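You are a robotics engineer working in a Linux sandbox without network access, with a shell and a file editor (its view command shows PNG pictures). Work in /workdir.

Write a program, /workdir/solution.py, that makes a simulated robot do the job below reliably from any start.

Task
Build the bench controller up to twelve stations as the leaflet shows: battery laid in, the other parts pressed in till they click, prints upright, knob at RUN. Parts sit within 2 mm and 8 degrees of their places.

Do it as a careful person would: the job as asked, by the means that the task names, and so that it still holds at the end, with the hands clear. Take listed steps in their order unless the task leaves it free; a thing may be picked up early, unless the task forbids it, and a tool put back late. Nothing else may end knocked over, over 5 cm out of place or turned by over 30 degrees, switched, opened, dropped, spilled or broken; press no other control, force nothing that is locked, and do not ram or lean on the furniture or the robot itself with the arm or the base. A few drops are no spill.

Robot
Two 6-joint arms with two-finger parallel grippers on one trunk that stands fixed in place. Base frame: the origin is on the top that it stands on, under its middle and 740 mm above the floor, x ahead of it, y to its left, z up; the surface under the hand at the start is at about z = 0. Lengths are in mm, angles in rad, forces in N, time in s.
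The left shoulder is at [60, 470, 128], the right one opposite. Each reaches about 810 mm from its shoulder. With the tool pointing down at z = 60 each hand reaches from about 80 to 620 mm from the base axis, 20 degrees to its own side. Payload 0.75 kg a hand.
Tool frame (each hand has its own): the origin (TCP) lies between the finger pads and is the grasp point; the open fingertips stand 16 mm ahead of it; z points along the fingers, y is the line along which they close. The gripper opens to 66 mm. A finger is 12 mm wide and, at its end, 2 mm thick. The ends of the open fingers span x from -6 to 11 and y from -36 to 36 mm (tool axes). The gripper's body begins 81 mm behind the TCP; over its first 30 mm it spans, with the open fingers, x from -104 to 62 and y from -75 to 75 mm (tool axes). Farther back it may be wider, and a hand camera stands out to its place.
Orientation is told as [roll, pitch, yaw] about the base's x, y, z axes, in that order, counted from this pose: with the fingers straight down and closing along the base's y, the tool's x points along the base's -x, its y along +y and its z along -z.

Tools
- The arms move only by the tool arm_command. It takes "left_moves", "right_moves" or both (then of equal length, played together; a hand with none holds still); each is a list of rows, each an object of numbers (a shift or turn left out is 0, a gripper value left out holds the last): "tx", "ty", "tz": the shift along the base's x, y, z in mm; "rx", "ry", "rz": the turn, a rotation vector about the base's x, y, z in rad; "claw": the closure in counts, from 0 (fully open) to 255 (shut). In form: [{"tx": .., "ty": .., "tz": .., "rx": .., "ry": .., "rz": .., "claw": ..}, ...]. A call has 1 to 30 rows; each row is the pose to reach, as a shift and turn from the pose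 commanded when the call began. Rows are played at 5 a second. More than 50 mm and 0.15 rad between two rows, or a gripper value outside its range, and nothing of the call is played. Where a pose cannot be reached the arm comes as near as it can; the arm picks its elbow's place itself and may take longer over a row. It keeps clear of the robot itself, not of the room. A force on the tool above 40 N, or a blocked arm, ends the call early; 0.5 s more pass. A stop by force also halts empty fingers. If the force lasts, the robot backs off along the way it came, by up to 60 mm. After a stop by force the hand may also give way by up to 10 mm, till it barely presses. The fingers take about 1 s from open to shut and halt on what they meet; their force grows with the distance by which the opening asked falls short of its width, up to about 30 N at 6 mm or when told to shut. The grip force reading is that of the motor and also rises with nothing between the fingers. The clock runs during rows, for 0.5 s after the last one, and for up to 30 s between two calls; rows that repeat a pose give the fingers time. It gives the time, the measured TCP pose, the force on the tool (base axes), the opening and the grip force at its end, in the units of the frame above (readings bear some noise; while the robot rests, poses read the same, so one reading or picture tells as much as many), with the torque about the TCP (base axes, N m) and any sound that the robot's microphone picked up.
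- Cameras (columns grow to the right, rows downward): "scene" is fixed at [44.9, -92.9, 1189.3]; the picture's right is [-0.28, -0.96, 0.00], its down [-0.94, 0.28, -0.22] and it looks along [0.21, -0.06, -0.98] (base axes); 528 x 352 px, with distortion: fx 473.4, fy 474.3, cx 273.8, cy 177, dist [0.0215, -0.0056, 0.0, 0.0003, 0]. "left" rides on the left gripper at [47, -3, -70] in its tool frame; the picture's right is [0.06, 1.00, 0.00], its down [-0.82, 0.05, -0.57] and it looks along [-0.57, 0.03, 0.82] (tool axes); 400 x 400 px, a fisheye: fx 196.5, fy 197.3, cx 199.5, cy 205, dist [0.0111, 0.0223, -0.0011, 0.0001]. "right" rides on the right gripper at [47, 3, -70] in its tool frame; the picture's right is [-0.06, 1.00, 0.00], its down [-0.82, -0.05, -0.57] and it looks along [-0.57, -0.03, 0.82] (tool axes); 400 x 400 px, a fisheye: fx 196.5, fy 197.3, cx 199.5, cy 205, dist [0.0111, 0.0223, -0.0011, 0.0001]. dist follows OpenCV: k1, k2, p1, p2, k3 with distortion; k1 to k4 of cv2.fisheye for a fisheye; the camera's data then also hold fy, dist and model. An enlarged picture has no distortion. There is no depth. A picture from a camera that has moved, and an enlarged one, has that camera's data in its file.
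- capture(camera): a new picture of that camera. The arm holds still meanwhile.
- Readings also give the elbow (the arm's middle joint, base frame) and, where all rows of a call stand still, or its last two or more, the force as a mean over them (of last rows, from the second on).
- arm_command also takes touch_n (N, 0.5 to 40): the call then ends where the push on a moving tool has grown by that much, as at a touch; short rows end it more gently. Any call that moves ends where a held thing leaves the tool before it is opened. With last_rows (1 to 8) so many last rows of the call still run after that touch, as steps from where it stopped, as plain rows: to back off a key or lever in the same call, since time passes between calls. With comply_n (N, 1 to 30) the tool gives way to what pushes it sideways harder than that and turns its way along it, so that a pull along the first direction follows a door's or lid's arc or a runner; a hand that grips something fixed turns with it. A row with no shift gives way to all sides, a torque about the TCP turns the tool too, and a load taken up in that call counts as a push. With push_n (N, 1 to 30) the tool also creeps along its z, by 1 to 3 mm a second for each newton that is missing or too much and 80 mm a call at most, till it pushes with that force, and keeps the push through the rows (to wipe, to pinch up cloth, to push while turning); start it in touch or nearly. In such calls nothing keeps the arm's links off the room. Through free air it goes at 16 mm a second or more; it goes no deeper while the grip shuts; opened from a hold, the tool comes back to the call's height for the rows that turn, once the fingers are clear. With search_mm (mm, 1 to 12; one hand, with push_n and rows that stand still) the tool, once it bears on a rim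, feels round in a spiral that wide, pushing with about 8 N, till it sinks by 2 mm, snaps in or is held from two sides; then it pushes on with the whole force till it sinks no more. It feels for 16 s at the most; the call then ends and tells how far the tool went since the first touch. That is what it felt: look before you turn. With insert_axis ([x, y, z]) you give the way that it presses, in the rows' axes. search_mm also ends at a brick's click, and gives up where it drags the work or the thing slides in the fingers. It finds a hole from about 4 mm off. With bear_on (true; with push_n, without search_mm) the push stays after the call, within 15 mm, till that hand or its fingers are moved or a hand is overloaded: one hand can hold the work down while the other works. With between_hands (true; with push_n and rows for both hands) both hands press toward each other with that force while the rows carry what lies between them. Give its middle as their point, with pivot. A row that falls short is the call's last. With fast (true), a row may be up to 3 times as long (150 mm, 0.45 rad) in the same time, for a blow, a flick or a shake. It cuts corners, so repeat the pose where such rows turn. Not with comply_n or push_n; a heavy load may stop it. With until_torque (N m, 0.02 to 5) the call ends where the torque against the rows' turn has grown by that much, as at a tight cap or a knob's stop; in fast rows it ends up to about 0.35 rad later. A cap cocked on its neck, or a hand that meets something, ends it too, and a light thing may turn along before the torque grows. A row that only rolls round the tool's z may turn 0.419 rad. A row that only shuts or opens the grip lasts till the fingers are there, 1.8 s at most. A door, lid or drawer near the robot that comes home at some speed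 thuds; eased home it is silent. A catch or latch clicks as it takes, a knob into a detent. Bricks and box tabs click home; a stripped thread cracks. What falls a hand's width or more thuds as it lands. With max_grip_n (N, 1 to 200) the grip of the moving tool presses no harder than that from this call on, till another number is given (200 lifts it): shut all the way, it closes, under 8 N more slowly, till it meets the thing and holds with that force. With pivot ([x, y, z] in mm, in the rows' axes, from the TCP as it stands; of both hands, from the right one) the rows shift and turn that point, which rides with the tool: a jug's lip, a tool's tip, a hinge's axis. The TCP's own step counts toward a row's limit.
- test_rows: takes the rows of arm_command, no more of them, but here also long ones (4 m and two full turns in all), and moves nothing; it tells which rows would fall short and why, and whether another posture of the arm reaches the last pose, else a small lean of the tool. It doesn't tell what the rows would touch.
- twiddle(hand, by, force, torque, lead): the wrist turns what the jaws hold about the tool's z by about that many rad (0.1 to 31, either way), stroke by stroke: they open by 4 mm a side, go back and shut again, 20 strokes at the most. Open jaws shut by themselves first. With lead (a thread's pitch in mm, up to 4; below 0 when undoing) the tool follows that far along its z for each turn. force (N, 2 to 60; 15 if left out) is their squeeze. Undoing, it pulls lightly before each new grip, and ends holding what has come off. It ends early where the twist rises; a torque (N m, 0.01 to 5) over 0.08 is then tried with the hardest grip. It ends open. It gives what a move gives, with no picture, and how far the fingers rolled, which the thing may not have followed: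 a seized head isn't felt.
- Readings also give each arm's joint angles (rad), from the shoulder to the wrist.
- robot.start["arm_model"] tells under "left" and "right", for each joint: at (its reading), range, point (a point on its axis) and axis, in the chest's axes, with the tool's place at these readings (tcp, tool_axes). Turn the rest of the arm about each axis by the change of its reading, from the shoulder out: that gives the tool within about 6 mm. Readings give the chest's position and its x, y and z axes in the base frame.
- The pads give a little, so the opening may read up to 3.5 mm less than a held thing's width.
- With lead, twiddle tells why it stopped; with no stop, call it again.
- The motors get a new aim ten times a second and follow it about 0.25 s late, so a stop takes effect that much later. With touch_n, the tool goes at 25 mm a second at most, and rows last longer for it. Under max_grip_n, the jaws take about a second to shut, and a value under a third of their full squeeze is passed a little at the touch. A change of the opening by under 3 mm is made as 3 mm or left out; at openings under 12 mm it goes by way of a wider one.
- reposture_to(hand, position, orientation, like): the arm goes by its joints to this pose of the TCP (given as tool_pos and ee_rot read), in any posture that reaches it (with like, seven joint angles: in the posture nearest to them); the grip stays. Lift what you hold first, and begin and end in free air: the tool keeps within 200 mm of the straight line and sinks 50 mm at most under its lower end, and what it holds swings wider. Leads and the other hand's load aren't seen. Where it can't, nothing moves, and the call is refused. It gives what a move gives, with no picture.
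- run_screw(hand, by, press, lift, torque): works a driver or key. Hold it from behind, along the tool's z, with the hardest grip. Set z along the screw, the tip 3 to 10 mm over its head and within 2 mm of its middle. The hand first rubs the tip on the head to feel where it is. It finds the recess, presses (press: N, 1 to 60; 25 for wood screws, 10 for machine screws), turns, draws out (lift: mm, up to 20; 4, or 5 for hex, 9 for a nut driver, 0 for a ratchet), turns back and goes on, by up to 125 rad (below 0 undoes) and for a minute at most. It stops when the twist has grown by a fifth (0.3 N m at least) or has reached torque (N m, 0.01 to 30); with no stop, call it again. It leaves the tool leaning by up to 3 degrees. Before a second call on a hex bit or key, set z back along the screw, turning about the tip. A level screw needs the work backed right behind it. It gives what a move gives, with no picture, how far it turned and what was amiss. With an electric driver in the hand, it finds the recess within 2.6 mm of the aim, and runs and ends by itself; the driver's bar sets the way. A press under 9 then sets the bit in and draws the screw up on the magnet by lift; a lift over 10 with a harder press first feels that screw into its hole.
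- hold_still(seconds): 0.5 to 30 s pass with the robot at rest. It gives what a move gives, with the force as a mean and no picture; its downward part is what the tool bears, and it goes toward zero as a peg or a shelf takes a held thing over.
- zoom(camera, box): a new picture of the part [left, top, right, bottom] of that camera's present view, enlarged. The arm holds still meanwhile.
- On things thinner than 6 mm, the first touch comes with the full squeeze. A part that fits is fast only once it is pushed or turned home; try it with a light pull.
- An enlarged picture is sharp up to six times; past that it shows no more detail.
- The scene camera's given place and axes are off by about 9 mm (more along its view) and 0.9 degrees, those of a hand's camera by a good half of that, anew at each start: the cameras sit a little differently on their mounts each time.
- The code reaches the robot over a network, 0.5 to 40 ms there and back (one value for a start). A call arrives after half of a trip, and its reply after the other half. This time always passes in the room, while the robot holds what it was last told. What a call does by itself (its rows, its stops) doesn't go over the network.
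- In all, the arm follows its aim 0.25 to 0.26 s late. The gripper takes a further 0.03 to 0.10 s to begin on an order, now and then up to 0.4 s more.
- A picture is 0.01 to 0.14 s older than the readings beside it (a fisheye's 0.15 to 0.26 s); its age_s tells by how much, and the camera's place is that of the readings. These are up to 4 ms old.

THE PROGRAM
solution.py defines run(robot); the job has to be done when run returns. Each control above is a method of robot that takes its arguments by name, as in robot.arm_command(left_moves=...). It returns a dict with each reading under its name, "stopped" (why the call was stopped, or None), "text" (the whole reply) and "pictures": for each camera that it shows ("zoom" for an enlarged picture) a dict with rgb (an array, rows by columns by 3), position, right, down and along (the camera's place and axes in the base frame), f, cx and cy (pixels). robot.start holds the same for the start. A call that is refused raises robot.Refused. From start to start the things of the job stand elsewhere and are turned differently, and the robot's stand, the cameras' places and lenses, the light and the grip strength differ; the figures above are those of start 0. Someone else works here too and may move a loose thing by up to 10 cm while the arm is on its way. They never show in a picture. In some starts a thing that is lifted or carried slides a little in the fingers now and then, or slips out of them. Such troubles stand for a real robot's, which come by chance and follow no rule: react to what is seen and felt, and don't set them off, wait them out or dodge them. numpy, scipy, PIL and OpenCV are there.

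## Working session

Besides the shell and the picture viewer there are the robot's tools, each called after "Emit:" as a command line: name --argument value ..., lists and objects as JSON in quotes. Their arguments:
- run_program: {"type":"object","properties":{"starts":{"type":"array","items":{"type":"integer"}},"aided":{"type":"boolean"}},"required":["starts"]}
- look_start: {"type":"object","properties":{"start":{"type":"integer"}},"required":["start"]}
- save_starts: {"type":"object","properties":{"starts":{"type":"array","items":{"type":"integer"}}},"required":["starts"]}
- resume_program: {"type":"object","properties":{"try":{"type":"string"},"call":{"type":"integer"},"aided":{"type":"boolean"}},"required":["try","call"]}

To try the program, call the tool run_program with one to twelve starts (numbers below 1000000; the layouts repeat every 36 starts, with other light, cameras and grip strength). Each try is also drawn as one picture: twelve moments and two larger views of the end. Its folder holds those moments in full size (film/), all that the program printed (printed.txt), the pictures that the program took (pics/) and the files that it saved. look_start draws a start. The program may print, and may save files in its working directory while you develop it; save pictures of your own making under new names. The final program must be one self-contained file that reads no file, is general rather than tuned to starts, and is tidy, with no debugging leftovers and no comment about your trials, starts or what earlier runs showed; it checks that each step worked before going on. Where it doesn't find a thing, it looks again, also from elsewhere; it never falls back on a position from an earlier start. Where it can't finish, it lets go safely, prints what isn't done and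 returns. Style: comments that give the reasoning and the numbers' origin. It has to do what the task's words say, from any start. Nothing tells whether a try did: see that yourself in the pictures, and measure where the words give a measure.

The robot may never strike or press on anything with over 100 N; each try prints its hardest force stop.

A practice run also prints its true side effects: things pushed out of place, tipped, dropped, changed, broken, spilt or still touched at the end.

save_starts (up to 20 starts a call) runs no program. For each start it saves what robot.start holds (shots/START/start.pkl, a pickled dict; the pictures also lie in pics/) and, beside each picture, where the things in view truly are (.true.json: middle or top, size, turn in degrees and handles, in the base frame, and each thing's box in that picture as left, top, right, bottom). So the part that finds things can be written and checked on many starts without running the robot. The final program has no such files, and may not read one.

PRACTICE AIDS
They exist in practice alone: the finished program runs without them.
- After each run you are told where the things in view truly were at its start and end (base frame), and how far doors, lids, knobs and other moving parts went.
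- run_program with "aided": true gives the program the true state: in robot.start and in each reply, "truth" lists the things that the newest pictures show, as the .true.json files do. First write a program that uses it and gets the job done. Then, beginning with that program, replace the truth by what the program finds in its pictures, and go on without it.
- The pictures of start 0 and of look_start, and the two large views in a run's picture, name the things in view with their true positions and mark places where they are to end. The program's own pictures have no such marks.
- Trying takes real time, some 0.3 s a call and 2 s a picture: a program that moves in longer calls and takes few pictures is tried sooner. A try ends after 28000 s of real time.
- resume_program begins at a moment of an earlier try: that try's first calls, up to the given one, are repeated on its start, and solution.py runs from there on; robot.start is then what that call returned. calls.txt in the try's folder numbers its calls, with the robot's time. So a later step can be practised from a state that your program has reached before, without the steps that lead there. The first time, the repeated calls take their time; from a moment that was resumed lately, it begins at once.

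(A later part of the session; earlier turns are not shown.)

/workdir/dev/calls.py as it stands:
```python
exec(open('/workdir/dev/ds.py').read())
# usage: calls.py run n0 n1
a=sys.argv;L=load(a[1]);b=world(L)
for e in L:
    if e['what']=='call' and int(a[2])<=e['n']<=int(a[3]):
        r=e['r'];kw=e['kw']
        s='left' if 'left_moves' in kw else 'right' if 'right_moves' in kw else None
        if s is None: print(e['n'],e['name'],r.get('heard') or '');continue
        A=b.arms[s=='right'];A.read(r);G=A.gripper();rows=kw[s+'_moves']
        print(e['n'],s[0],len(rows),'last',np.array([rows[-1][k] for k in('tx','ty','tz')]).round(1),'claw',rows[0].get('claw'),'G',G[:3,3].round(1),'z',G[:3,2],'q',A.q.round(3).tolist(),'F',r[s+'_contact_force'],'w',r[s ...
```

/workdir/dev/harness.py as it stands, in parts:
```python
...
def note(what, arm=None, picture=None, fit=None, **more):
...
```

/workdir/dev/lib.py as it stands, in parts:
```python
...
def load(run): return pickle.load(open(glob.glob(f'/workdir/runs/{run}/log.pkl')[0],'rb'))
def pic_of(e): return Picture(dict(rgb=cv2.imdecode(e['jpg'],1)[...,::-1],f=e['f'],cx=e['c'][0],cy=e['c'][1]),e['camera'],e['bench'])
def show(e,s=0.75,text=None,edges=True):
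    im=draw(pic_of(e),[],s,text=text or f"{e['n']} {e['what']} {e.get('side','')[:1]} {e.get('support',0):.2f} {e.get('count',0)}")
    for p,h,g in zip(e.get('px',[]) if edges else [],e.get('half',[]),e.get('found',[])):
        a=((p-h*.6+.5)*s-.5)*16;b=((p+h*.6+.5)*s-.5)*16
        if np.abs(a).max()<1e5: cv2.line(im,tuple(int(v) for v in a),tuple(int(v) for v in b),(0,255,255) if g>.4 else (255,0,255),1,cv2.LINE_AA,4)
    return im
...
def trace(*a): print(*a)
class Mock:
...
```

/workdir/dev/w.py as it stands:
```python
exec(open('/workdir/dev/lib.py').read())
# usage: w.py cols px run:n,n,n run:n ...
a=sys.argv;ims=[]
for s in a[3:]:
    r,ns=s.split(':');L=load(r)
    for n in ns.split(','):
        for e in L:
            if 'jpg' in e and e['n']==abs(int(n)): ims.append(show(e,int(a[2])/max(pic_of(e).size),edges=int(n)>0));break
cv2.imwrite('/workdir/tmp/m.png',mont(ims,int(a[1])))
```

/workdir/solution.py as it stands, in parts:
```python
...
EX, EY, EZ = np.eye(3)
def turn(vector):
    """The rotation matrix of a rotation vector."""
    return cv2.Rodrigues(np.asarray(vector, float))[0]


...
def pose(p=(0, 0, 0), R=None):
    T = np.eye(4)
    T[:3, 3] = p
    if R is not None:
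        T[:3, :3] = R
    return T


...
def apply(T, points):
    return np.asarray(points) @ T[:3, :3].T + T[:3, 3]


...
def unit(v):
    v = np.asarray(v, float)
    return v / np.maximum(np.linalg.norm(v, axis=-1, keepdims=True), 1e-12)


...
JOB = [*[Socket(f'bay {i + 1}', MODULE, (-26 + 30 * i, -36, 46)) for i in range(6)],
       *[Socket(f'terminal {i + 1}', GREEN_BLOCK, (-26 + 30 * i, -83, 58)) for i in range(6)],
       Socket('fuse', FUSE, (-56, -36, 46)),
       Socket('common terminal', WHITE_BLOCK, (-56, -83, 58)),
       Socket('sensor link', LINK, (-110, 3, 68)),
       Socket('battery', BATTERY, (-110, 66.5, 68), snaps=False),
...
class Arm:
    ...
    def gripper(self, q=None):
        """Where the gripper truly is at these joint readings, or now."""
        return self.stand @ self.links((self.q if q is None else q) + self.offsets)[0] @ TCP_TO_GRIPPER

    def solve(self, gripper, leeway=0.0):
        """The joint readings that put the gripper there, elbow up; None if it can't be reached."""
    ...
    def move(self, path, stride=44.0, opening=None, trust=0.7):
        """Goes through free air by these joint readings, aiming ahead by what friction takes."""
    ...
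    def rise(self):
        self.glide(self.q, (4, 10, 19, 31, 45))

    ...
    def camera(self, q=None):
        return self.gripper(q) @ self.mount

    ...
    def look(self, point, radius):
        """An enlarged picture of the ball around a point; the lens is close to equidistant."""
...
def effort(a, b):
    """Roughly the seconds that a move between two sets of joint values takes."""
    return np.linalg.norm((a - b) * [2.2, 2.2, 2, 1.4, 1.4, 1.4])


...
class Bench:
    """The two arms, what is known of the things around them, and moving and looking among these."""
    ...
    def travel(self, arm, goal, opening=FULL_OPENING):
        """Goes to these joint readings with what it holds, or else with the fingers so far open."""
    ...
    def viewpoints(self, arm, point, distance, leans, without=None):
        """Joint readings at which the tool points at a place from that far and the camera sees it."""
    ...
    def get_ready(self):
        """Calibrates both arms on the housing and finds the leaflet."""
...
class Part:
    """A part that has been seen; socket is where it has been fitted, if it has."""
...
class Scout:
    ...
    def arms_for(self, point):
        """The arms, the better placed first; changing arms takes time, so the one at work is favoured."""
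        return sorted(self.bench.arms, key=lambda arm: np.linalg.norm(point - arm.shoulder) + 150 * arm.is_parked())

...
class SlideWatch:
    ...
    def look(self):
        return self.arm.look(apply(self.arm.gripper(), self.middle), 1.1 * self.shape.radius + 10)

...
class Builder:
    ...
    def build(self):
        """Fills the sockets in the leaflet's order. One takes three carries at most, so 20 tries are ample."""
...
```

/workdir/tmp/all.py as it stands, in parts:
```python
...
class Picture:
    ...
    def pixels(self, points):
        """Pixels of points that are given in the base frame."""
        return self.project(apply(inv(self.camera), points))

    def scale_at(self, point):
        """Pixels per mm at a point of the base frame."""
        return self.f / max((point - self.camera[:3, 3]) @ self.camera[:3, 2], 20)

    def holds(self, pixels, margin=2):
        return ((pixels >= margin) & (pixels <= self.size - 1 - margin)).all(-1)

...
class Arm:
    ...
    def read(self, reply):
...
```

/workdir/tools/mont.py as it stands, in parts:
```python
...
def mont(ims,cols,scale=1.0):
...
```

View /workdir/start0/pics/000_scene.png

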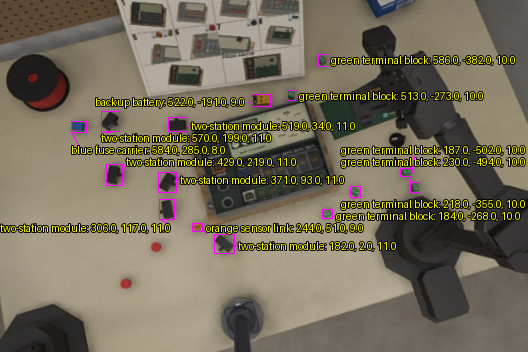

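```bash
cd /workdir && export OMP_NUM_THREADS=1 && python dev/w.py 2 500 017_start7:1104,1110,1111,1124 && python dev/calls.py 017_start7 1108 1135; grep -h -A14 "CARRY cover.*80. \]" runs/01[567]*/trace.txt | grep -E "CARRY|near|press|DONE|snap" | cut -c1-130 | head -120
```

```text
1108 r 5 last [ -3.1   0.3 -22.4] claw None G [304.5 117.1  98.7] z [-0.01  0.41 -0.91] q [1.118, 0.802, 0.759, 0.186, 1.211, -0.484] F [8.0, 16.4, 1.4] w 11.2   
1109 hold_still 
1112 r 1 last [-1.4 -0.1 -4.3] claw None G [302.4 116.8  95.4] z [-0.    0.43 -0.9 ] q [1.121, 0.77, 0.836, 0.191, 1.144, -0.489] F [1.7, 4.2, -3.8] w 11.2   
1113 r 4 last [ 0.2  0.5 -8. ] claw None G [301.6 117.4  94.5] z [-0.    0.44 -0.9 ] q [1.122, 0.759, 0.863, 0.196, 1.116, -0.503] F [2.7, 6.3, -0.1] w 11.2   
1114 r 1 last [ -1.5  -3.8 -13.6] claw None G [302.2 116.3  93.5] z [-0.    0.44 -0.9 ] q [1.12, 0.759, 0.864, 0.196, 1.119, -0.501] F [5.3, 8.4, 4.1] w 11.2   
1115 r 1 last [ -1.6  -4.1 -13.4] claw None G [302.4 112.9  90.3] z [-0.    0.43 -0.9 ] q [1.118, 0.754, 0.881, 0.195, 1.118, -0.506] F [6.9, 14.0, 9.9] w 11.2   
1116 r 1 last [ -1.6  -4.2 -13. ] claw None G [302.2 112.4  90.3] z [-0.01  0.43 -0.9 ] q [1.117, 0.754, 0.881, 0.196, 1.121, -0.507] F [5.2, 8.6, 13.2] w 11.2   
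1117 r 1 last [ -1.8  -4.5 -12.9] claw None G [302.  111.   90.3] z [-0.01  0.43 -0.9 ] q [1.117, 0.75, 0.888, 0.194, 1.121, -0.505] F [8.2, 17.4, 19.7] w 11.2   
1118 r 1 last [ -1.9  -4.8 -12.6] claw None G [302.2 110.1  90. ] z [-0.01  0.43 -0.91] q [1.115, 0.75, 0.888, 0.197, 1.124, -0.509] F [6.6, 13.5, 24.6] w 11.2   
1119 r 1 last [ -1.9  -5.  -12.4] claw None G [302.3 110.1  90. ] z [-0.01  0.43 -0.9 ] q [1.115, 0.748, 0.892, 0.198, 1.12, -0.509] F [1.4, 3.1, 3.8] w 11.2  stopped in row 1 (right hand): 
1120 r 1 last [-1.2  7.5  3.5] claw None G [302.1 114.1  95.7] z [-0.    0.44 -0.9 ] q [1.118, 0.749, 0.875, 0.197, 1.12, -0.507] F [-4.8, -10.4, -1.9] w 11.2   
1121 r 1 last [0. 0. 0.] claw 178 G [302.1 114.3  95.7] z [-0.    0.44 -0.9 ] q [1.119, 0.75, 0.873, 0.197, 1.121, -0.506] F [-0.5, 0.9, 0.3] w 20.1   
1122 r 6 last [ 1.6 -3.7 42. ] claw None G [302.6 113.7 139.1] z [-0.01  0.43 -0.9 ] q [1.117, 0.766, 0.697, 0.182, 1.287, -0.47] F [-6.4, -13.4, -3.1] w 20.1   
1123 hold_still 
1125 r 1 last [0. 0. 0.] claw 255 G [303.  114.2 139.3] z [-0.    0.43 -0.9 ] q [1.118, 0.765, 0.698, 0.181, 1.283, -0.47] F [-4.7, -7.0, -2.2] w 0.0   
1126 r 6 last [  0.2   4.1 -38.4] claw None G [305.1 118.3 106. ] z [ 0.    0.44 -0.9 ] q [1.118, 0.772, 0.798, 0.188, 1.169, -0.488] F [0.2, 0.3, 1.5] w 0.0   
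1127 r 1 last [-2.2  1.3  2.2] claw None G [304.5 117.4 105.8] z [ 0.    0.43 -0.9 ] q [1.119, 0.772, 0.798, 0.185, 1.175, -0.481] F [-5.3, -11.4, -1.6] w 0.0   
1128 r 1 last [-0.8  0.7 -0.8] claw None G [304.4 117.6 105.8] z [ 0.    0.43 -0.9 ] q [1.121, 0.774, 0.794, 0.18, 1.177, -0.475] F [-5.9, -13.2, -0.4] w 0.0   
1129 r 1 last [-1.3  0.8 -0.7] claw None G [303.3 118.6 105.4] z [-0.    0.43 -0.9 ] q [1.121, 0.783, 0.778, 0.186, 1.19, -0.483] F [-5.5, -13.4, 1.3] w 0.0   
1130 r 4 last [ -0.4  -0.8 -10.9] claw None G [304.1 121.1 105.3] z [ 0.    0.45 -0.89] q [1.121, 0.777, 0.794, 0.191, 1.162, -0.486] F [2.6, 4.0, 13.6] w 0.0   
1131 r 1 last [ -1.5  -3.9 -13.7] claw None G [304.  121.1 105.3] z [ 0.    0.45 -0.89] q [1.12, 0.771, 0.807, 0.195, 1.15, -0.49] F [6.3, 8.5, 19.0] w 0.0   
1132 r 1 last [ -1.6  -4.2 -13.5] claw None G [304.  121.1 105.2] z [ 0.    0.45 -0.89] q [1.121, 0.771, 0.808, 0.194, 1.149, -0.492] F [2.2, 3.3, 18.2] w 0.0   
1133 r 1 last [ 3.1  8.1 27.2] claw None G [304.1 121.1 105.3] z [ 0.    0.45 -0.89] q [1.12, 0.771, 0.807, 0.194, 1.15, -0.492] F [1.3, -3.0, 13.0] w 0.0   
1134 r 6 last [ 2.1  2.5 55.9] claw None G [298.7 122.7 145.7] z [-0.01  0.45 -0.89] q [1.127, 0.79, 0.636, 0.186, 1.303, -0.458] F [-6.4, -13.7, -4.0] w 0.0   
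1135 r 7 last [  2.4  -3.8 -32. ] claw None G [300.9 120.6 105.6] z [-0.    0.44 -0.9 ] q [1.125, 0.779, 0.786, 0.188, 1.178, -0.486] F [0.9, 3.6, -0.3] w 0.0   
1049 1351.7 CARRY cover right w 33.5 [ 430.3 -449.7    8. ] -> [ 304.3 -184.5   80. ] tilts [13, 13] cost 4.3 lead 407
1069 1374.8 near [-0.7 -0.2  8.7  0.2  0.  -0.3]
1070 1376.1 press 0 [-1.2  1.2  6.7  0.6  0.1 -0.2] [-2.4, -1.8, 14.6]
1071 1376.8 press 6 [-1.3  1.5  6.3  0.6  0.2 -0.2] [-0.9, -1.5, 15.8]
1072 1377.5 press 12 [-1.2  1.5  6.   0.6  0.2 -0.2] [-1.5, -0.7, 23.2]
1078 1381.6 near [-0.3  0.1 10.7  0.1  0.1  0.2]
1079 1383.1 press 0 [-1.4  1.3  6.1  0.5  0.5 -0.1] [-3.2, -2.1, 16.4]
1080 1383.8 press 6 [-1.3  1.4  6.1  0.6  0.5 -0.1] [-0.8, -0.6, 17.3]
1189 1436.2 CARRY cover right w 12 [ 395.2 -484.4    8.6] -> [ 308.3 -178.9   80. ] tilts [0, 0] cost 1.4 lead 390
1210 1460.0 near [ 0.  -0.8 11.3 -0.1 -0.  -0. ]
1211 1461.5 press 0 [-2.  -0.1  2.4  0.1  0.2  0.1] [1.0, 2.7, 5.3]
1212 1462.2 press 6 [-2.1  0.2  1.5  0.2  0.4  0. ] [2.0, 3.4, 15.4]
1213 1462.9    > heard: snap
1213 1462.9 press 12 [-2.5  0.1  0.7  0.2  0.4  0. ] [1.3, 3.5, 17.4]
1218 1467.3 DONE cover snap 0.72 [-0.   0.2  0.3 -0.5  0.2 -0. ]
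1000 1238.1 CARRY cover right w 12 [ 426.8 -421.1    8.6] -> [ 303.2 -184.7   80. ] tilts [0, 0] lead 65
1010 1256.6 CARRY cover right w 12 [ 429.6 -449.6    7.9] -> [ 303.2 -184.7   80. ] tilts [0, 0] lead 394
1033 1279.5 near [ 0.4  0.1 10.1 -0.   0.  -0.1]
1034 1281.0 press 0 [-0.3  0.3  1.   0.1  0.  -0.1] [1.6, 0.5, 2.5]
1035 1281.7 press 6 [-0.2  0.3  0.8  0.1  0.  -0.1] [1.2, 0.4, 8.8]
1036 1282.4 press 12 [-0.1  0.2  0.7  0.1 -0.1 -0.2] [2.6, 2.0, 18.8]
1037 1283.1    > heard: snap
1037 1283.1 press 18 [ 0.   0.3 -0.1  0.2 -0.3 -0.1] [2.5, 1.8, 21.0]
1042 1287.7 DONE cover snap 0.59 [-0.  -0.6  3.8 -0.5 -0.4  1.5]
1178 1473.2 CARRY cover right w 12 [ 394.8 -346.9    8.5] -> [304.5  17.9  80. ] tilts [0, 0] lead 326
1204 1499.1 near [ 0.5  0.9 10.  -0.1  0.  -0. ]
1205 1500.6 press 0 [ 0.7 -0.   2.9  0.4 -0.1  0.1] [5.5, 10.7, 4.4]
1206 1501.4 press 6 [ 0.2 -0.4  1.8  0.8 -0.1  0. ] [4.9, 8.8, 4.8]
1207 1502.1 press 12 [ 0.2 -0.5  1.9  0.9 -0.2 -0.1] [5.2, 8.4, 12.7]
1208 1502.8 press 18 [ 0.3 -0.6  1.9  0.8 -0.2 -0.1] [0.6, -1.0, 11.1]
1209 1503.6 press 24 [ 0.3 -0.7  1.8  0.7 -0.2 -0.2] [0.4, 0.4, 17.2]
1210 1504.3 press 30 [ 0.4 -0.8  1.8  0.5 -0.2 -0.2] [-0.1, 1.1, 22.6]
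1211 1505.1 press 36 [ 0.5 -0.8  1.8  0.5 -0.2 -0.2] [3.4, 7.1, 30.1]
1212 1506.0    > heard: snap stopped in row 1 (right hand): the force on the tool passed its limit at 52 N (the readings are from 
1049 1389.3 CARRY cover right w 12 [ 399.3 -238.6    8.7] -> [302.8  68.5  80. ] tilts [13, 13] lead 403
1067 1405.1 CARRY cover right w 12 [ 398.4 -240.2    8.7] -> [302.8  68.5  80. ] tilts [13, 13] lead 432
1089 1433.6 CARRY cover right w 12 [ 399.4 -240.5    8.8] -> [302.8  68.5  80. ] tilts [13, 13] lead 233
1107 1451.3 near [-0.5  0.2 10.9  0.1 -0.1 -0.2]
1108 1452.9 press 0 [-0.4 -0.1  1.2  0.3 -0.2 -0.1] [6.2, 15.0, 0.6]
1109 1453.6 press 6 [-0.5 -0.1  1.1  0.9 -0.2 -0. ] [7.9, 18.0, 6.5]
1110 1454.3 press 12 [-0.6 -0.1  0.9  0.9 -0.2 -0. ] [6.7, 13.4, 7.3]
1111 1455.1 press 18 [-0.6 -0.1  0.8  0.9 -0.1 -0.1] [4.6, 9.1, 8.6]
1112 1455.8 press 24 [-0.7 -0.1  0.8  0.9 -0.1 -0.1] [9.2, 18.6, 15.5]
1113 1456.5    > heard: snap
1113 1456.5 press 30 [-0.6 -0.1  0.6  0.9 -0.1 -0.1] [9.8, 22.3, 18.5]
1118 1461.1 DONE cover snap 0.76 [-0.4 -1.3  5.3 -1.4 -0.6  0.7]
1265 1511.4 CARRY cover right w 33.5 [ 512.1 -469.7    9. ] -> [298.  -82.1  80. ] tilts [13, 13] lead 420
1283 1534.2 near [-0.  -0.1  9.4  0.1 -0.2  0.1]
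1284 1535.7 press 0 [ 0.1  0.7  1.9  0.1 -0.5  0. ] [0.6, 0.5, 2.6]
1285 1536.4 press 6 [ 0.1  0.7  0.8  0.2 -0.6  0.2] [2.1, 4.6, 13.9]
1286 1537.1    > heard: snap
1286 1537.1 press 12 [ 0.2  0.9  0.3  0.2 -0.6  0.3] [4.1, 5.7, 15.7]
1291 1541.9 DONE cover snap 0.67 [-0.5 -0.3  1.3  0.4  1.9  0.9]
1122 1485.7 CARRY cover right w 12 [  86.4 -195.3    8.5] -> [257.9  63.9  80. ] tilts [13, 13] lead 277
1139 1503.2 near [ 0.3 -0.7  8.  -0.   0.   0.1]
1140 1504.5 press 0 [-0.4  0.1  3.1  0.3 -0.   0.1] [3.0, 8.8, 0.4]
1141 1505.3 press 6 [-0.1 -0.5  1.2  0.4 -0.  -0.1] [4.5, 8.4, 3.6]
1142 1506.0 press 12 [-0.2 -0.6  1.1  0.4 -0.  -0.1] [5.8, 14.1, 8.4]
1143 1506.8 press 18 [-0.3 -0.7  1.   0.6 -0.1  0.1] [5.2, 16.3, 12.7]
1144 1507.5 press 24 [-0.3 -0.8  1.1  0.7 -0.2  0.1] [7.0, 18.4, 17.7]
1145 1508.2 press 30 [-0.3 -0.8  1.1  0.7 -0.2  0.1] [3.3, 11.4, 17.5]
1146 1509.0    > heard: snap
1146 1509.0 press 36 [ 0.1 -0.2  0.2  0.8 -0.4 -0. ] [8.3, 24.3, 22.9]
1473 1815.9 CARRY cover right w 12 [ 537.4 -469.1    8.8] -> [ 301.8 -186.1   80. ] tilts [0, 0] lead 5
1480 1830.2 CARRY cover right w 12 [ 535.6 -466.5    8.5] -> [ 301.8 -186.1   80. ] tilts [0, 0] lead 32
1499 1851.1 near [ 0.2  0.4  9.3 -0.  -0.2  0.1]
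1500 1852.7 press 0 [ 1.3  0.4  2.4  0.2 -0.4  0.1] [0.7, 1.5, 2.9]
1501 1853.4 press 6 [ 0.9 -0.9 -0.9 -0.1 -0.2  0. ] [2.4, 2.6, 5.3]
1502 1854.1 press 12 [ 1.  -0.9 -1.2 -0.1 -0.2  0. ] [2.3, 2.1, 13.9]
1503 1854.8 press 18 [ 0.9 -0.9 -1.3 -0.  -0.2  0. ] [2.3, 1.0, 20.1]
1504 1855.5 press 24 [ 0.9 -0.9 -1.4 -0.  -0.2  0. ] [2.3, 3.1, 22.3]
1505 1856.2    > heard: snap
1505 1856.2 press 30 [ 1.1 -0.3 -2.1 -0.  -0.2  0. ] [4.9, 5.8, 29.2]
1510 1860.6 DONE cover snap 0.65 [ 0.1 -0.3  3.1 -1.3 -0.8  0.9]
 940 1192.4 CARRY cover right w 12 [ 427.  -259.7    8.4] -> [305.8  15.6  80. ] tilts [0, 0] lead 409
 960 1218.8 near [ 0.3 -0.5  7.6  0.   0.1  0. ]
 961 1220.1 press 0 [ 0.3 -0.1  2.1  0.3 -0.2 -0. ] [3.9, 7.5, -1.2]
 962 1220.8 press 6 [ 0.  -0.1  1.4  0.2 -0.3 -0.2] [1.2, 2.0, 0.2]
 963 1221.6 press 12 [ 0.   0.   1.1  0.2 -0.3 -0.2] [4.6, 8.3, 10.9]
 964 1222.3 press 18 [-0.   0.   1.   0.2 -0.3 -0.2] [0.1, 0.2, 9.9]
 965 1223.0 press 24 [ 0.1 -0.2  0.9  0.2 -0.4 -0.2] [2.6, 4.3, 16.7]
 966 1223.7    > heard: snap
 966 1223.7 press 30 [ 0.2  0.4 -0.   0.4 -0.5 -0.1] [7.9, 14.5, 24.6]
 971 1228.3 DONE cover snap 0.67 [ 0.2 -1.   3.4 -1.8 -0.7  0.9]
1115 1468.3 CARRY cover right w 12 [ 495.5 -456.     8.9] -> [302.4 -85.   80. ] tilts [0, 0] lead 377
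1135 1495.3 near [ 0.  -0.1  9.9 -0.   0.  -0.2]
1136 1496.8 press 0 [ 0.2  0.3  1.6 -0.1 -0.1 -0. ] [0.4, 1.4, 5.3]
1137 1497.5 press 6 [ 0.3  0.4  1.2  0.1 -0.1  0.1] [3.1, 4.1, 15.3]
1138 1498.2 press 12 [ 0.3  0.4  0.7  0.2 -0.2  0.1] [1.5, 2.5, 16.9]
1139 1499.0    > heard: snap
1139 1499.0 press 18 [ 0.3  0.2  0.1  0.2 -0.2  0.1] [4.9, 6.4, 22.2]
1144 1504.2 DONE cover snap 0.71 [-0.4 -0.5  1.7 -1.2 -1.7 -0.5]
1182 1452.5 CARRY cover right w 12 [ 474.5 -483.3    9.1] -> [ 304.5 -182.9   80. ] tilts [0, 0] lead 417
1201 1471.6 CARRY cover right w 12 [ 468.7 -451.9    8.8] -> [ 304.5 -182.9   80. ] tilts [0, 0] lead 368
1218 1490.4 near [-0.1 -0.6  9.8  0.2 -0.3  0.1]
1219 1491.9 press 0 [ 0.3  0.7  0.8  0.   0.  -0. ] [0.4, -0.5, 5.8]
1220 1492.6 press 6 [ 0.3  0.7  0.5  0.   0.  -0. ] [0.1, 0.5, 13.3]
1221 1493.4    > heard: snap
1221 1493.4 press 12 [ 0.1  0.5 -0.4  0.1  0.  -0. ] [1.2, 0.4, 15.5]
1226 1497.8 DONE cover snap 0.62 [-0.2 -0.8  3.9 -0.7 -0.4  1.7]
1130 1377.6 CARRY cover right w 12 [ 395.3 -483.5    8.5] -> [ 308.4 -178.1   80. ] tilts [0, 0] lead 388
1149 1399.9 near [ 0.1 -0.7  8.2 -0.1 -0.1  0.2]
1150 1401.2 press 0 [ 0.3  1.3  1.4  0.4 -0.4  0.4] [0.5, 2.1, 2.0]
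1151 1402.0 press 6 [ 0.3  1.3  0.8  0.3 -0.3  0.4] [2.3, 2.8, 10.1]
1152 1402.7 press 12 [ 0.3  1.4  0.5  0.4 -0.2  0.5] [0.7, 2.8, 16.2]
1153 1403.4    > heard: snap
1153 1403.4 press 18 [ 0.5  1.6 -0.4  0.5 -0.2  0.5] [3.7, 4.2, 20.1]
1158 1407.8 DONE cover snap 0.65 [ 0.1  0.3 -1.  -1.5 -0.   0.4]
 948 1298.5 CARRY cover right w 12 [ 494.3 -211.3    9. ] -> [247.8  65.1  80. ] tilts [13, 13] lead 449
 969 1323.9 near [-0.4 -0.7 11.3 -0.1  0.3  0.1]
 970 1325.5 press 0 [-0.2  0.2  1.6  0.1  0.1 -0.1] [-1.5, -1.7, 0.9]
 971 1326.4 press 6 [-0.3  0.3  1.1  0.2  0.1 -0.1] [0.0, -0.3, 9.7]
 972 1327.1 press 12 [-0.5  0.2  1.1  0.2  0.1 -0.1] [1.6, 6.1, 15.4]
 973 1327.9    > heard: snap
 973 1327.9 press 18 [-0.3  0.5  0.1  0.2 -0.  -0. ] [4.6, 14.1, 19.3]
 978 1332.8 DONE cover snap 0.64 [-0.3 -0.6  3.  -1.8  0.9  0.8]
1091 1382.8 CARRY cover right w 12 [ 481.1 -213.9    8.6] -> [303.1 118.5  80. ] tilts [26, 26] lead 398
1112 1413.0 near [ 0.6 -0.4  7.3 -0.2 -0.2 -0.3]
1113 1414.3 press 0 [-1.2  0.   6.4  0.5 -0.2  0.1] [2.7, 6.3, -0.1]
1114 1415.1 press 6 [-0.6 -1.1  5.5  0.2 -0.  -0. ] [5.3, 8.4, 4.1]
```

View /workdir/tmp/m.png

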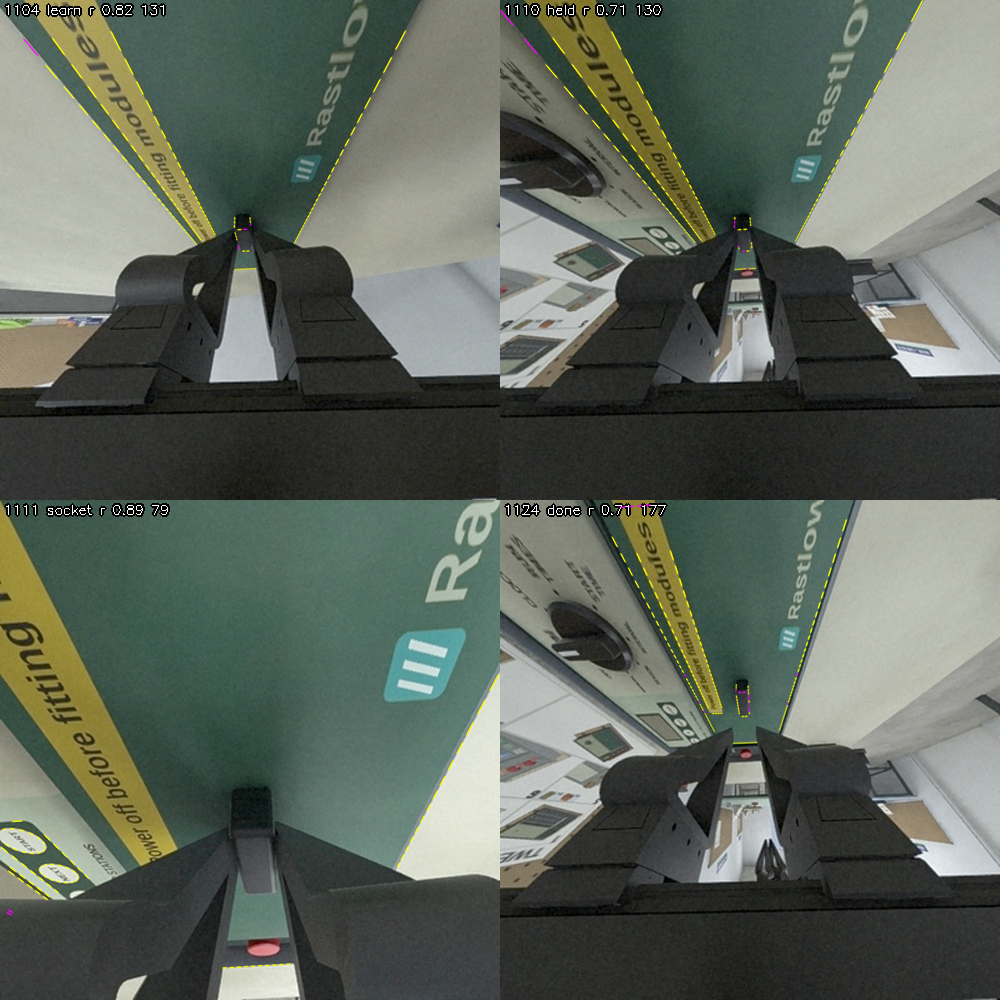

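```bash
cd /workdir && export OMP_NUM_THREADS=1 && cat > tmp/a.py <<'E'
exec(open('/workdir/dev/ds.py').read())
ims=[]
for k in range(18):
    d=Mock(k).start['pictures']['scene'];print(k,np.array(d['position']),np.array(d['along']),round(d['f']),d['rgb'].shape)
    ims.append(cv2.resize(d['rgb'][...,::-1],(300,200),interpolation=cv2.INTER_AREA))
cv2.imwrite('/workdir/tmp/m.png',mont(ims,5))
E
python tmp/a.py; grep -h -B8 POKED runs/01[567]*/trace.txt | grep -E "POKED|DONE" | cut -c1-100; python - <<'E'
import pickle
L=pickle.load(open('/workdir/runs/017_start17/log.pkl','rb'))
T=[e for e in L if e['what']=='truth'];print(len(T));print(T[-1]['truth'][:3]);print([len(t['truth']) for t in T][:20])
E
```

```text
0 [  44.9  -92.9 1189.3] [ 0.21 -0.06 -0.98] 473 (352, 528, 3)
1 [-110.3 -680.1 1330.8] [ 0.28  0.46 -0.85] 464 (352, 528, 3)
2 [-111.5 -509.9  949.1] [ 0.35  0.49 -0.8 ] 448 (352, 528, 3)
3 [-293.4 -530.4  797.5] [ 0.51  0.53 -0.67] 392 (352, 528, 3)
4 [ -55.1  441.4 1074.3] [ 0.32 -0.44 -0.84] 476 (352, 528, 3)
5 [-121.2 -432.2  974.7] [ 0.42  0.42 -0.8 ] 417 (352, 528, 3)
6 [-190.4 -713.   823. ] [ 0.46  0.6  -0.66] 466 (352, 528, 3)
7 [-357.2 -537.6  753.6] [ 0.51  0.61 -0.61] 392 (352, 528, 3)
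8 [-122.8  686.4  894.4] [ 0.28 -0.64 -0.71] 405 (352, 528, 3)
9 [ -63.3 -506.2  999.6] [ 0.32  0.4  -0.86] 364 (352, 528, 3)
10 [-135.1  796.3  850.7] [ 0.33 -0.67 -0.66] 409 (352, 528, 3)
11 [ -94.1 -626.1 1012.7] [ 0.41  0.38 -0.83] 381 (352, 528, 3)
12 [-199.6  806.9 1188.2] [ 0.35 -0.48 -0.81] 483 (352, 528, 3)
13 [-206.  -757.8  777.5] [ 0.46  0.64 -0.62] 431 (352, 528, 3)
14 [-213.8 -430.2  939.5] [ 0.46  0.41 -0.79] 429 (352, 528, 3)
15 [ -36.   578.1 1023.8] [ 0.3  -0.47 -0.83] 404 (352, 528, 3)
16 [-279.9 -939.8 1206.7] [ 0.37  0.47 -0.8 ] 483 (352, 528, 3)
17 [-293.5 -504.5  965.9] [ 0.54  0.41 -0.74] 463 (352, 528, 3)
 596  756.8 DONE terminal 1 snappop 0.79 [-0.3 -0.2  1.1  1.1  1.5  0.1]
 606  766.7 POKED snappopsnap
 681  856.6 DONE terminal 2  0.38 [-1.1 -0.1  4.1 -0.4 -0.5  2.3]
 693  868.6 POKED 
 703  878.9 POKED 
 716  891.4 POKED 
1124 1424.0 DONE cover  0.71 [ 0.3  0.3  0.2 -1.1 -3.2 -0.4]
1134 1434.2 POKED 
1148 1447.6 POKED 
1162 1460.8 POKED 
1147
[{'name': 'backup battery', 'centre': [439.0, 379.0, 9.0], 'size': [26.0, 48.0, 17.0], 'yaw': 81.0, 'tilt': 0, 'foot_top_z': [0.0, 17.0]}, {'name': 'two-station module', 'centre': [276.0, -65.0, 80.0], 'size': [22.0, 44.0, 32.0], 'yaw': -97.0, 'tilt': 0, 'foot_top_z': [64.0, 96.0]}, {'name': 'two-station module', 'centre': [319.0, -14.0, 62.0], 'size': [22.0, 44.0, 32.0], 'yaw': -90.0, 'tilt': 0, 'foot_top_z': [46.0, 78.0]}]
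[16, 16, 16, 16, 16, 16, 16, 16, 16, 16, 16, 16, 16, 16, 16, 16, 16, 16, 16, 16]
```

View /workdir/tmp/m.png

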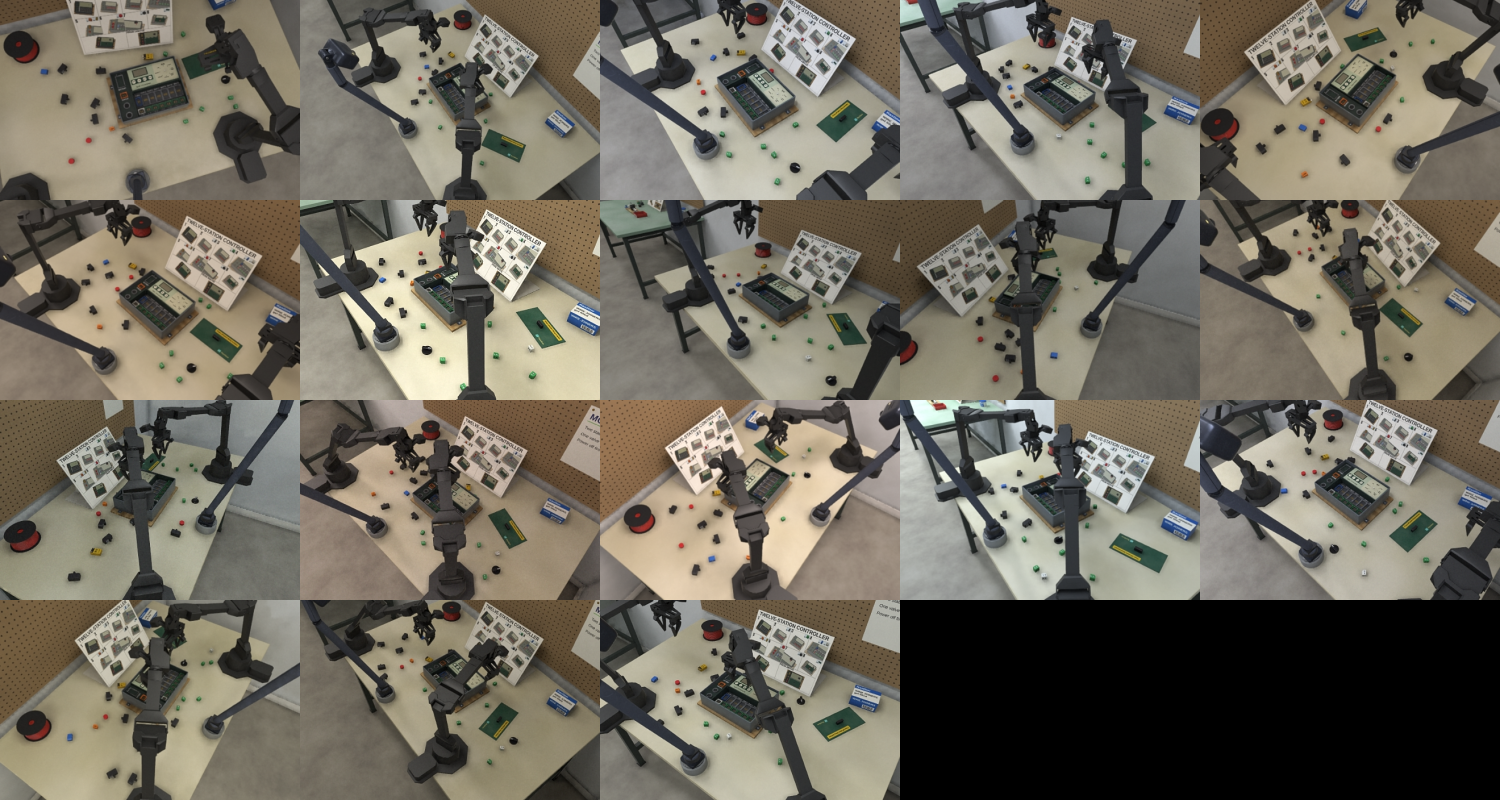

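```bash
cd /workdir && export OMP_NUM_THREADS=1 && grep -E "SETBACK|held thing" runs/017_start17/trace.txt | head; cat > tmp/a.py <<'E'
exec(open('/workdir/dev/ds.py').read())
L=load('017_start17');ims=[]
H=[e for e in L if e['what']=='housing']
ims=[show(e,400/max(pic_of(e).size),edges=False) for e in H[8:14]]
print([pic_of(e).size for e in H[:3]])
P=np.array([276,-65,80.]);c=[]
n0=[int(l.split()[0]) for l in open('/workdir/runs/017_start17/trace.txt') if 'slipped' in l][-1]
for e in L:
    if 'jpg' in e and e['n']>n0:
        p=pic_of(e)
        if p.holds(p.pixels(P),30): c.append((p.scale_at(P),e))
c.sort(key=lambda x:-x[0]);print([(round(s,1),e['n']) for s,e in c])
ims+=[show(e,400/max(pic_of(e).size),edges=False) for s,e in c[:6]]
cv2.imwrite('/workdir/tmp/m.png',mont(ims,3))
E
python tmp/a.py
```

```text
 608  740.6    > stopped in row 4 (left hand): the held thing left the tool; the commanded pose is now the measured one
 608  740.6 SETBACK bay 6 stopped in row 4 (left hand): the held thing left the tool
 609  742.2 SETBACK bay 6 the module has slipped from the fingers
 648  797.6    > stopped in row 11 (right hand): the held thing left the tool; the commanded pose is now the measured one
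 648  797.6 SETBACK bay 6 stopped in row 11 (right hand): the held thing left the tool
 649  799.2 SETBACK bay 6 the module has slipped from the fingers
 900 1040.1 SETBACK bay 6 no module was found
1146 1278.4 SETBACK bay 6 no module was found
[array([400, 400]), array([400, 400]), array([400, 400])]
[(np.float64(2.7), 1073), (np.float64(1.8), 653), (np.float64(1.7), 652), (np.float64(1.4), 905), (np.float64(1.3), 745), (np.float64(1.2), 1072), (np.float64(1.0), 814), (np.float64(0.9), 859), (np.float64(0.9), 1058), (np.float64(0.9), 1037), (np.float64(0.9), 1028), (np.float64(0.9), 804), (np.float64(0.8), 1052)]
```

View /workdir/tmp/m.png

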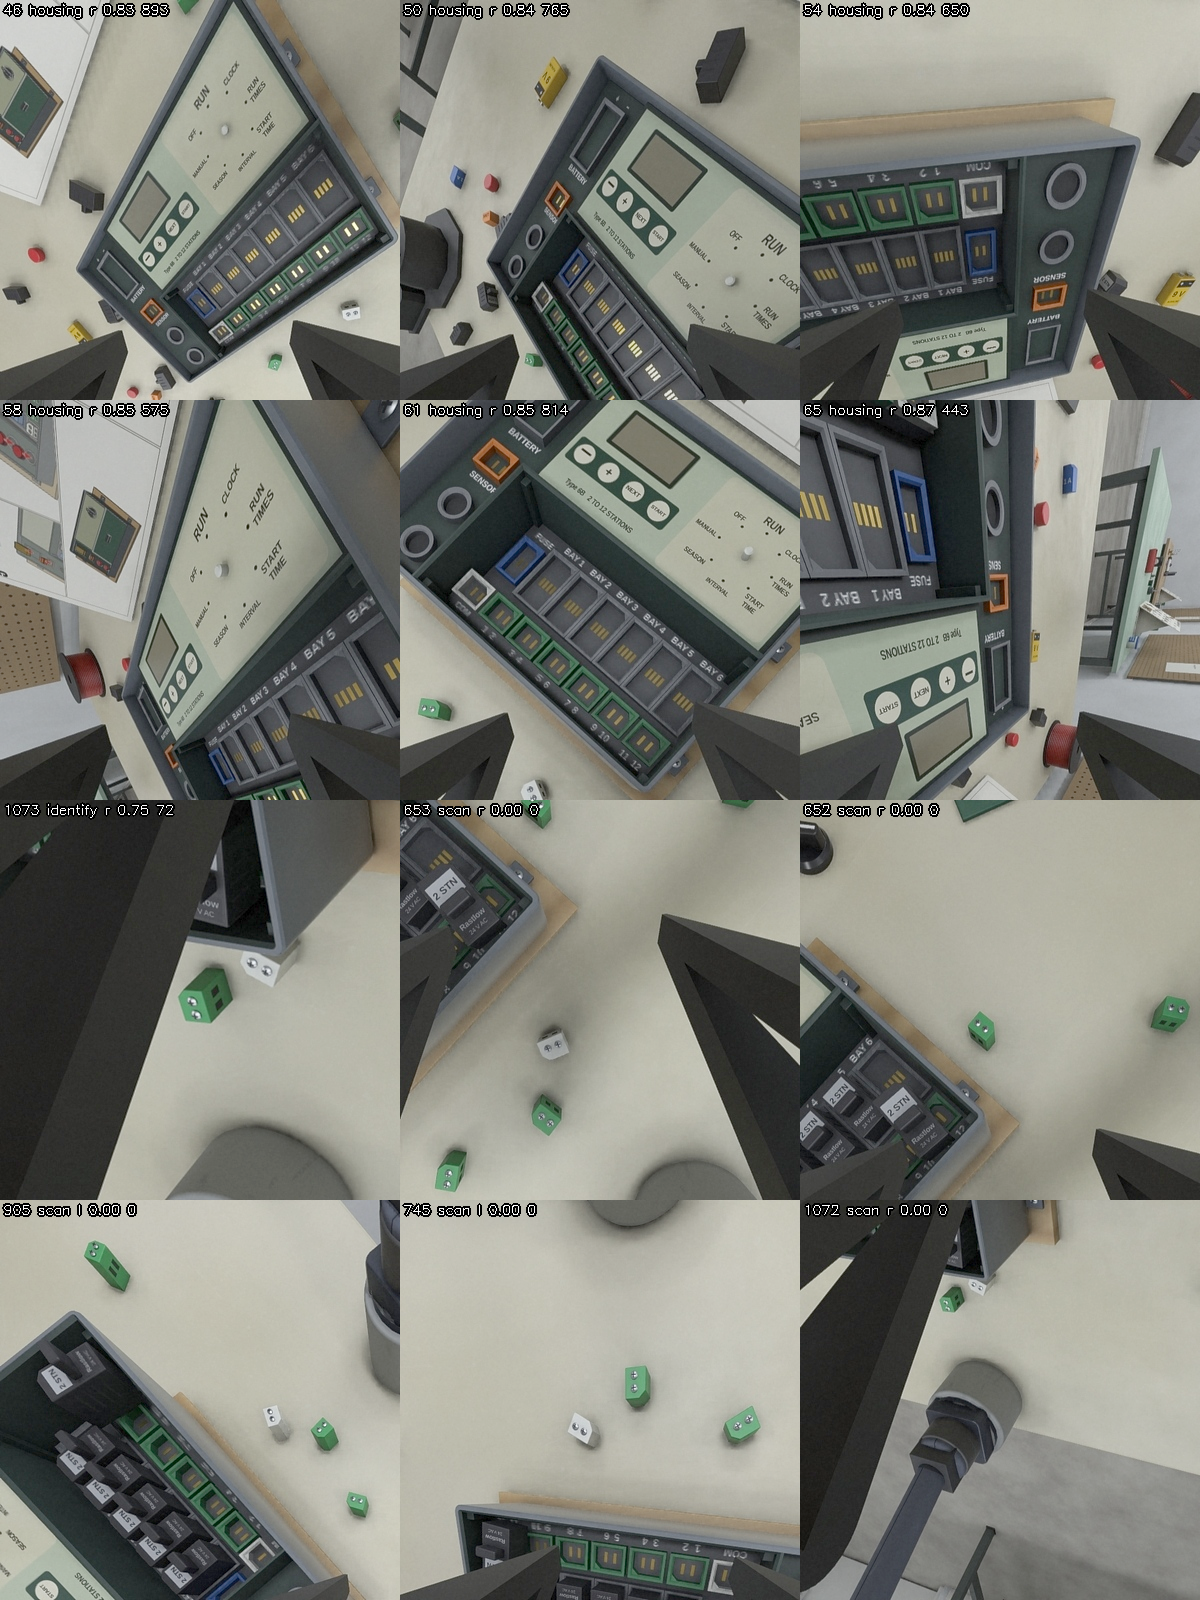

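```bash
cd /workdir && cp -r src tmp/src_017 && cat > dev/e11.py <<'E'
def main(robot):
    b = Bench(robot); B = Builder(b)
    seed = int(abs(robot.start['pictures']['scene']['position'][1]) * 10); rng = np.random.default_rng(seed)
    b.get_ready()
    note('cal', H=b.housing, leaflet=b.leaflet, x=b.calibration.x, arms=[(a.offsets, a.stand, a.mount) for a in b.arms], scene=robot.start['pictures']['scene']['position'])
    fit = Builder.fit
    places = [(-20, -40), (100, -70), (40, -80), (-110, -20), (20, 50), (-50, -80), (120, -25), (60, -30), (-110, 60), (110, 40), (-105, -80), (0, -85), (-50, 20), (70, 10), (-60, -20), (158, 0)]
    places = places[:3] + [places[3 + i] for i in rng.permutation(13)]
    def dropper(B, carry, socket):
        i = JOB.index(socket); arm, part = carry.arm, carry.part
        if i in (0, 1, 2, 6, 7): return fit(B, carry, socket)
        arm.rise(); u, v = places.pop(0)
        G0 = carry.target @ arm.grasp; goal = apply(b.housing, (u, v, 0))
        for share in (1, .8, .6, .4, .2, 0):
            G = G0.copy(); G[:2, 3] += share * (goal - G0[:3, 3])[:2]; G[2, 3] = 135
            q = None
            outward = unit(np.cross(G[:3, 3] - arm.shoulder, EZ))
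            for lean in sorted(np.linspace(-0.7, 0.7, 29), key=abs):
                if q is None: q = arm.solve(pose(G[:3, 3], turn(outward * lean) @ G[:3, :3]))
            if q is not None: break
        q0 = q.copy(); q0[0] += rng.choice([-1, 1]) * 0.05
        b.travel(arm, q0)
        arm.part = None; b.parts.remove(part)
        try: arm.move([2 * q - q0], stride=25, opening=66)
        except Setback as s: trace(s)
        arm.rise()
        point = arm.gripper(q)[:3, 3] * [1, 1, 0] + EZ * 72; sides = []
        note('parts', parts=[(p.kind.name, p.T, p.lead) for p in b.parts], sockets=[p.socket and p.socket.name for p in b.parts])
        note('drop', name=part.kind.name, point=point)
        for k in range(6):
            options = [(a, q) for a in B.scout.arms_for(point)[:1] for q in b.viewpoints(a, point, 110, (0, 20, 35))] or [(a, q) for a in b.arms for q in b.viewpoints(a, point, 130, (0, 20, 35, 50))]
            def merit(o):
                side = unit(o[0].camera(o[1])[:3, 3] - point)
                return min([np.linalg.norm(side - s) for s in sides] + [0.9]) - 2 * max(0.75 - side[2], 0) - 0.05 * effort(o[0].q, o[1])
            a, q = max(options, key=merit)
            try: b.travel(a, q)
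            except Setback as s: trace(s); continue
            sides.append(unit(a.camera()[:3, 3] - point))
            note('fallen', a, a.look(point, 85), point=point)
            note('fallen2', a, a.look(point, 50), point=point)
        ghost = Part(part.kind, pose((0, 0, -500))); ghost.socket = socket; b.parts.append(ghost)
        if i == 18: raise SystemError('enough')
    Builder.fit = dropper; Bench.get_ready = lambda b: None
    B.build()
E
cat src/*.py dev/harness.py dev/e11.py > solution.py && python -c "import ast;ast.parse(open('solution.py').read())"
```

```text
(no output)
```

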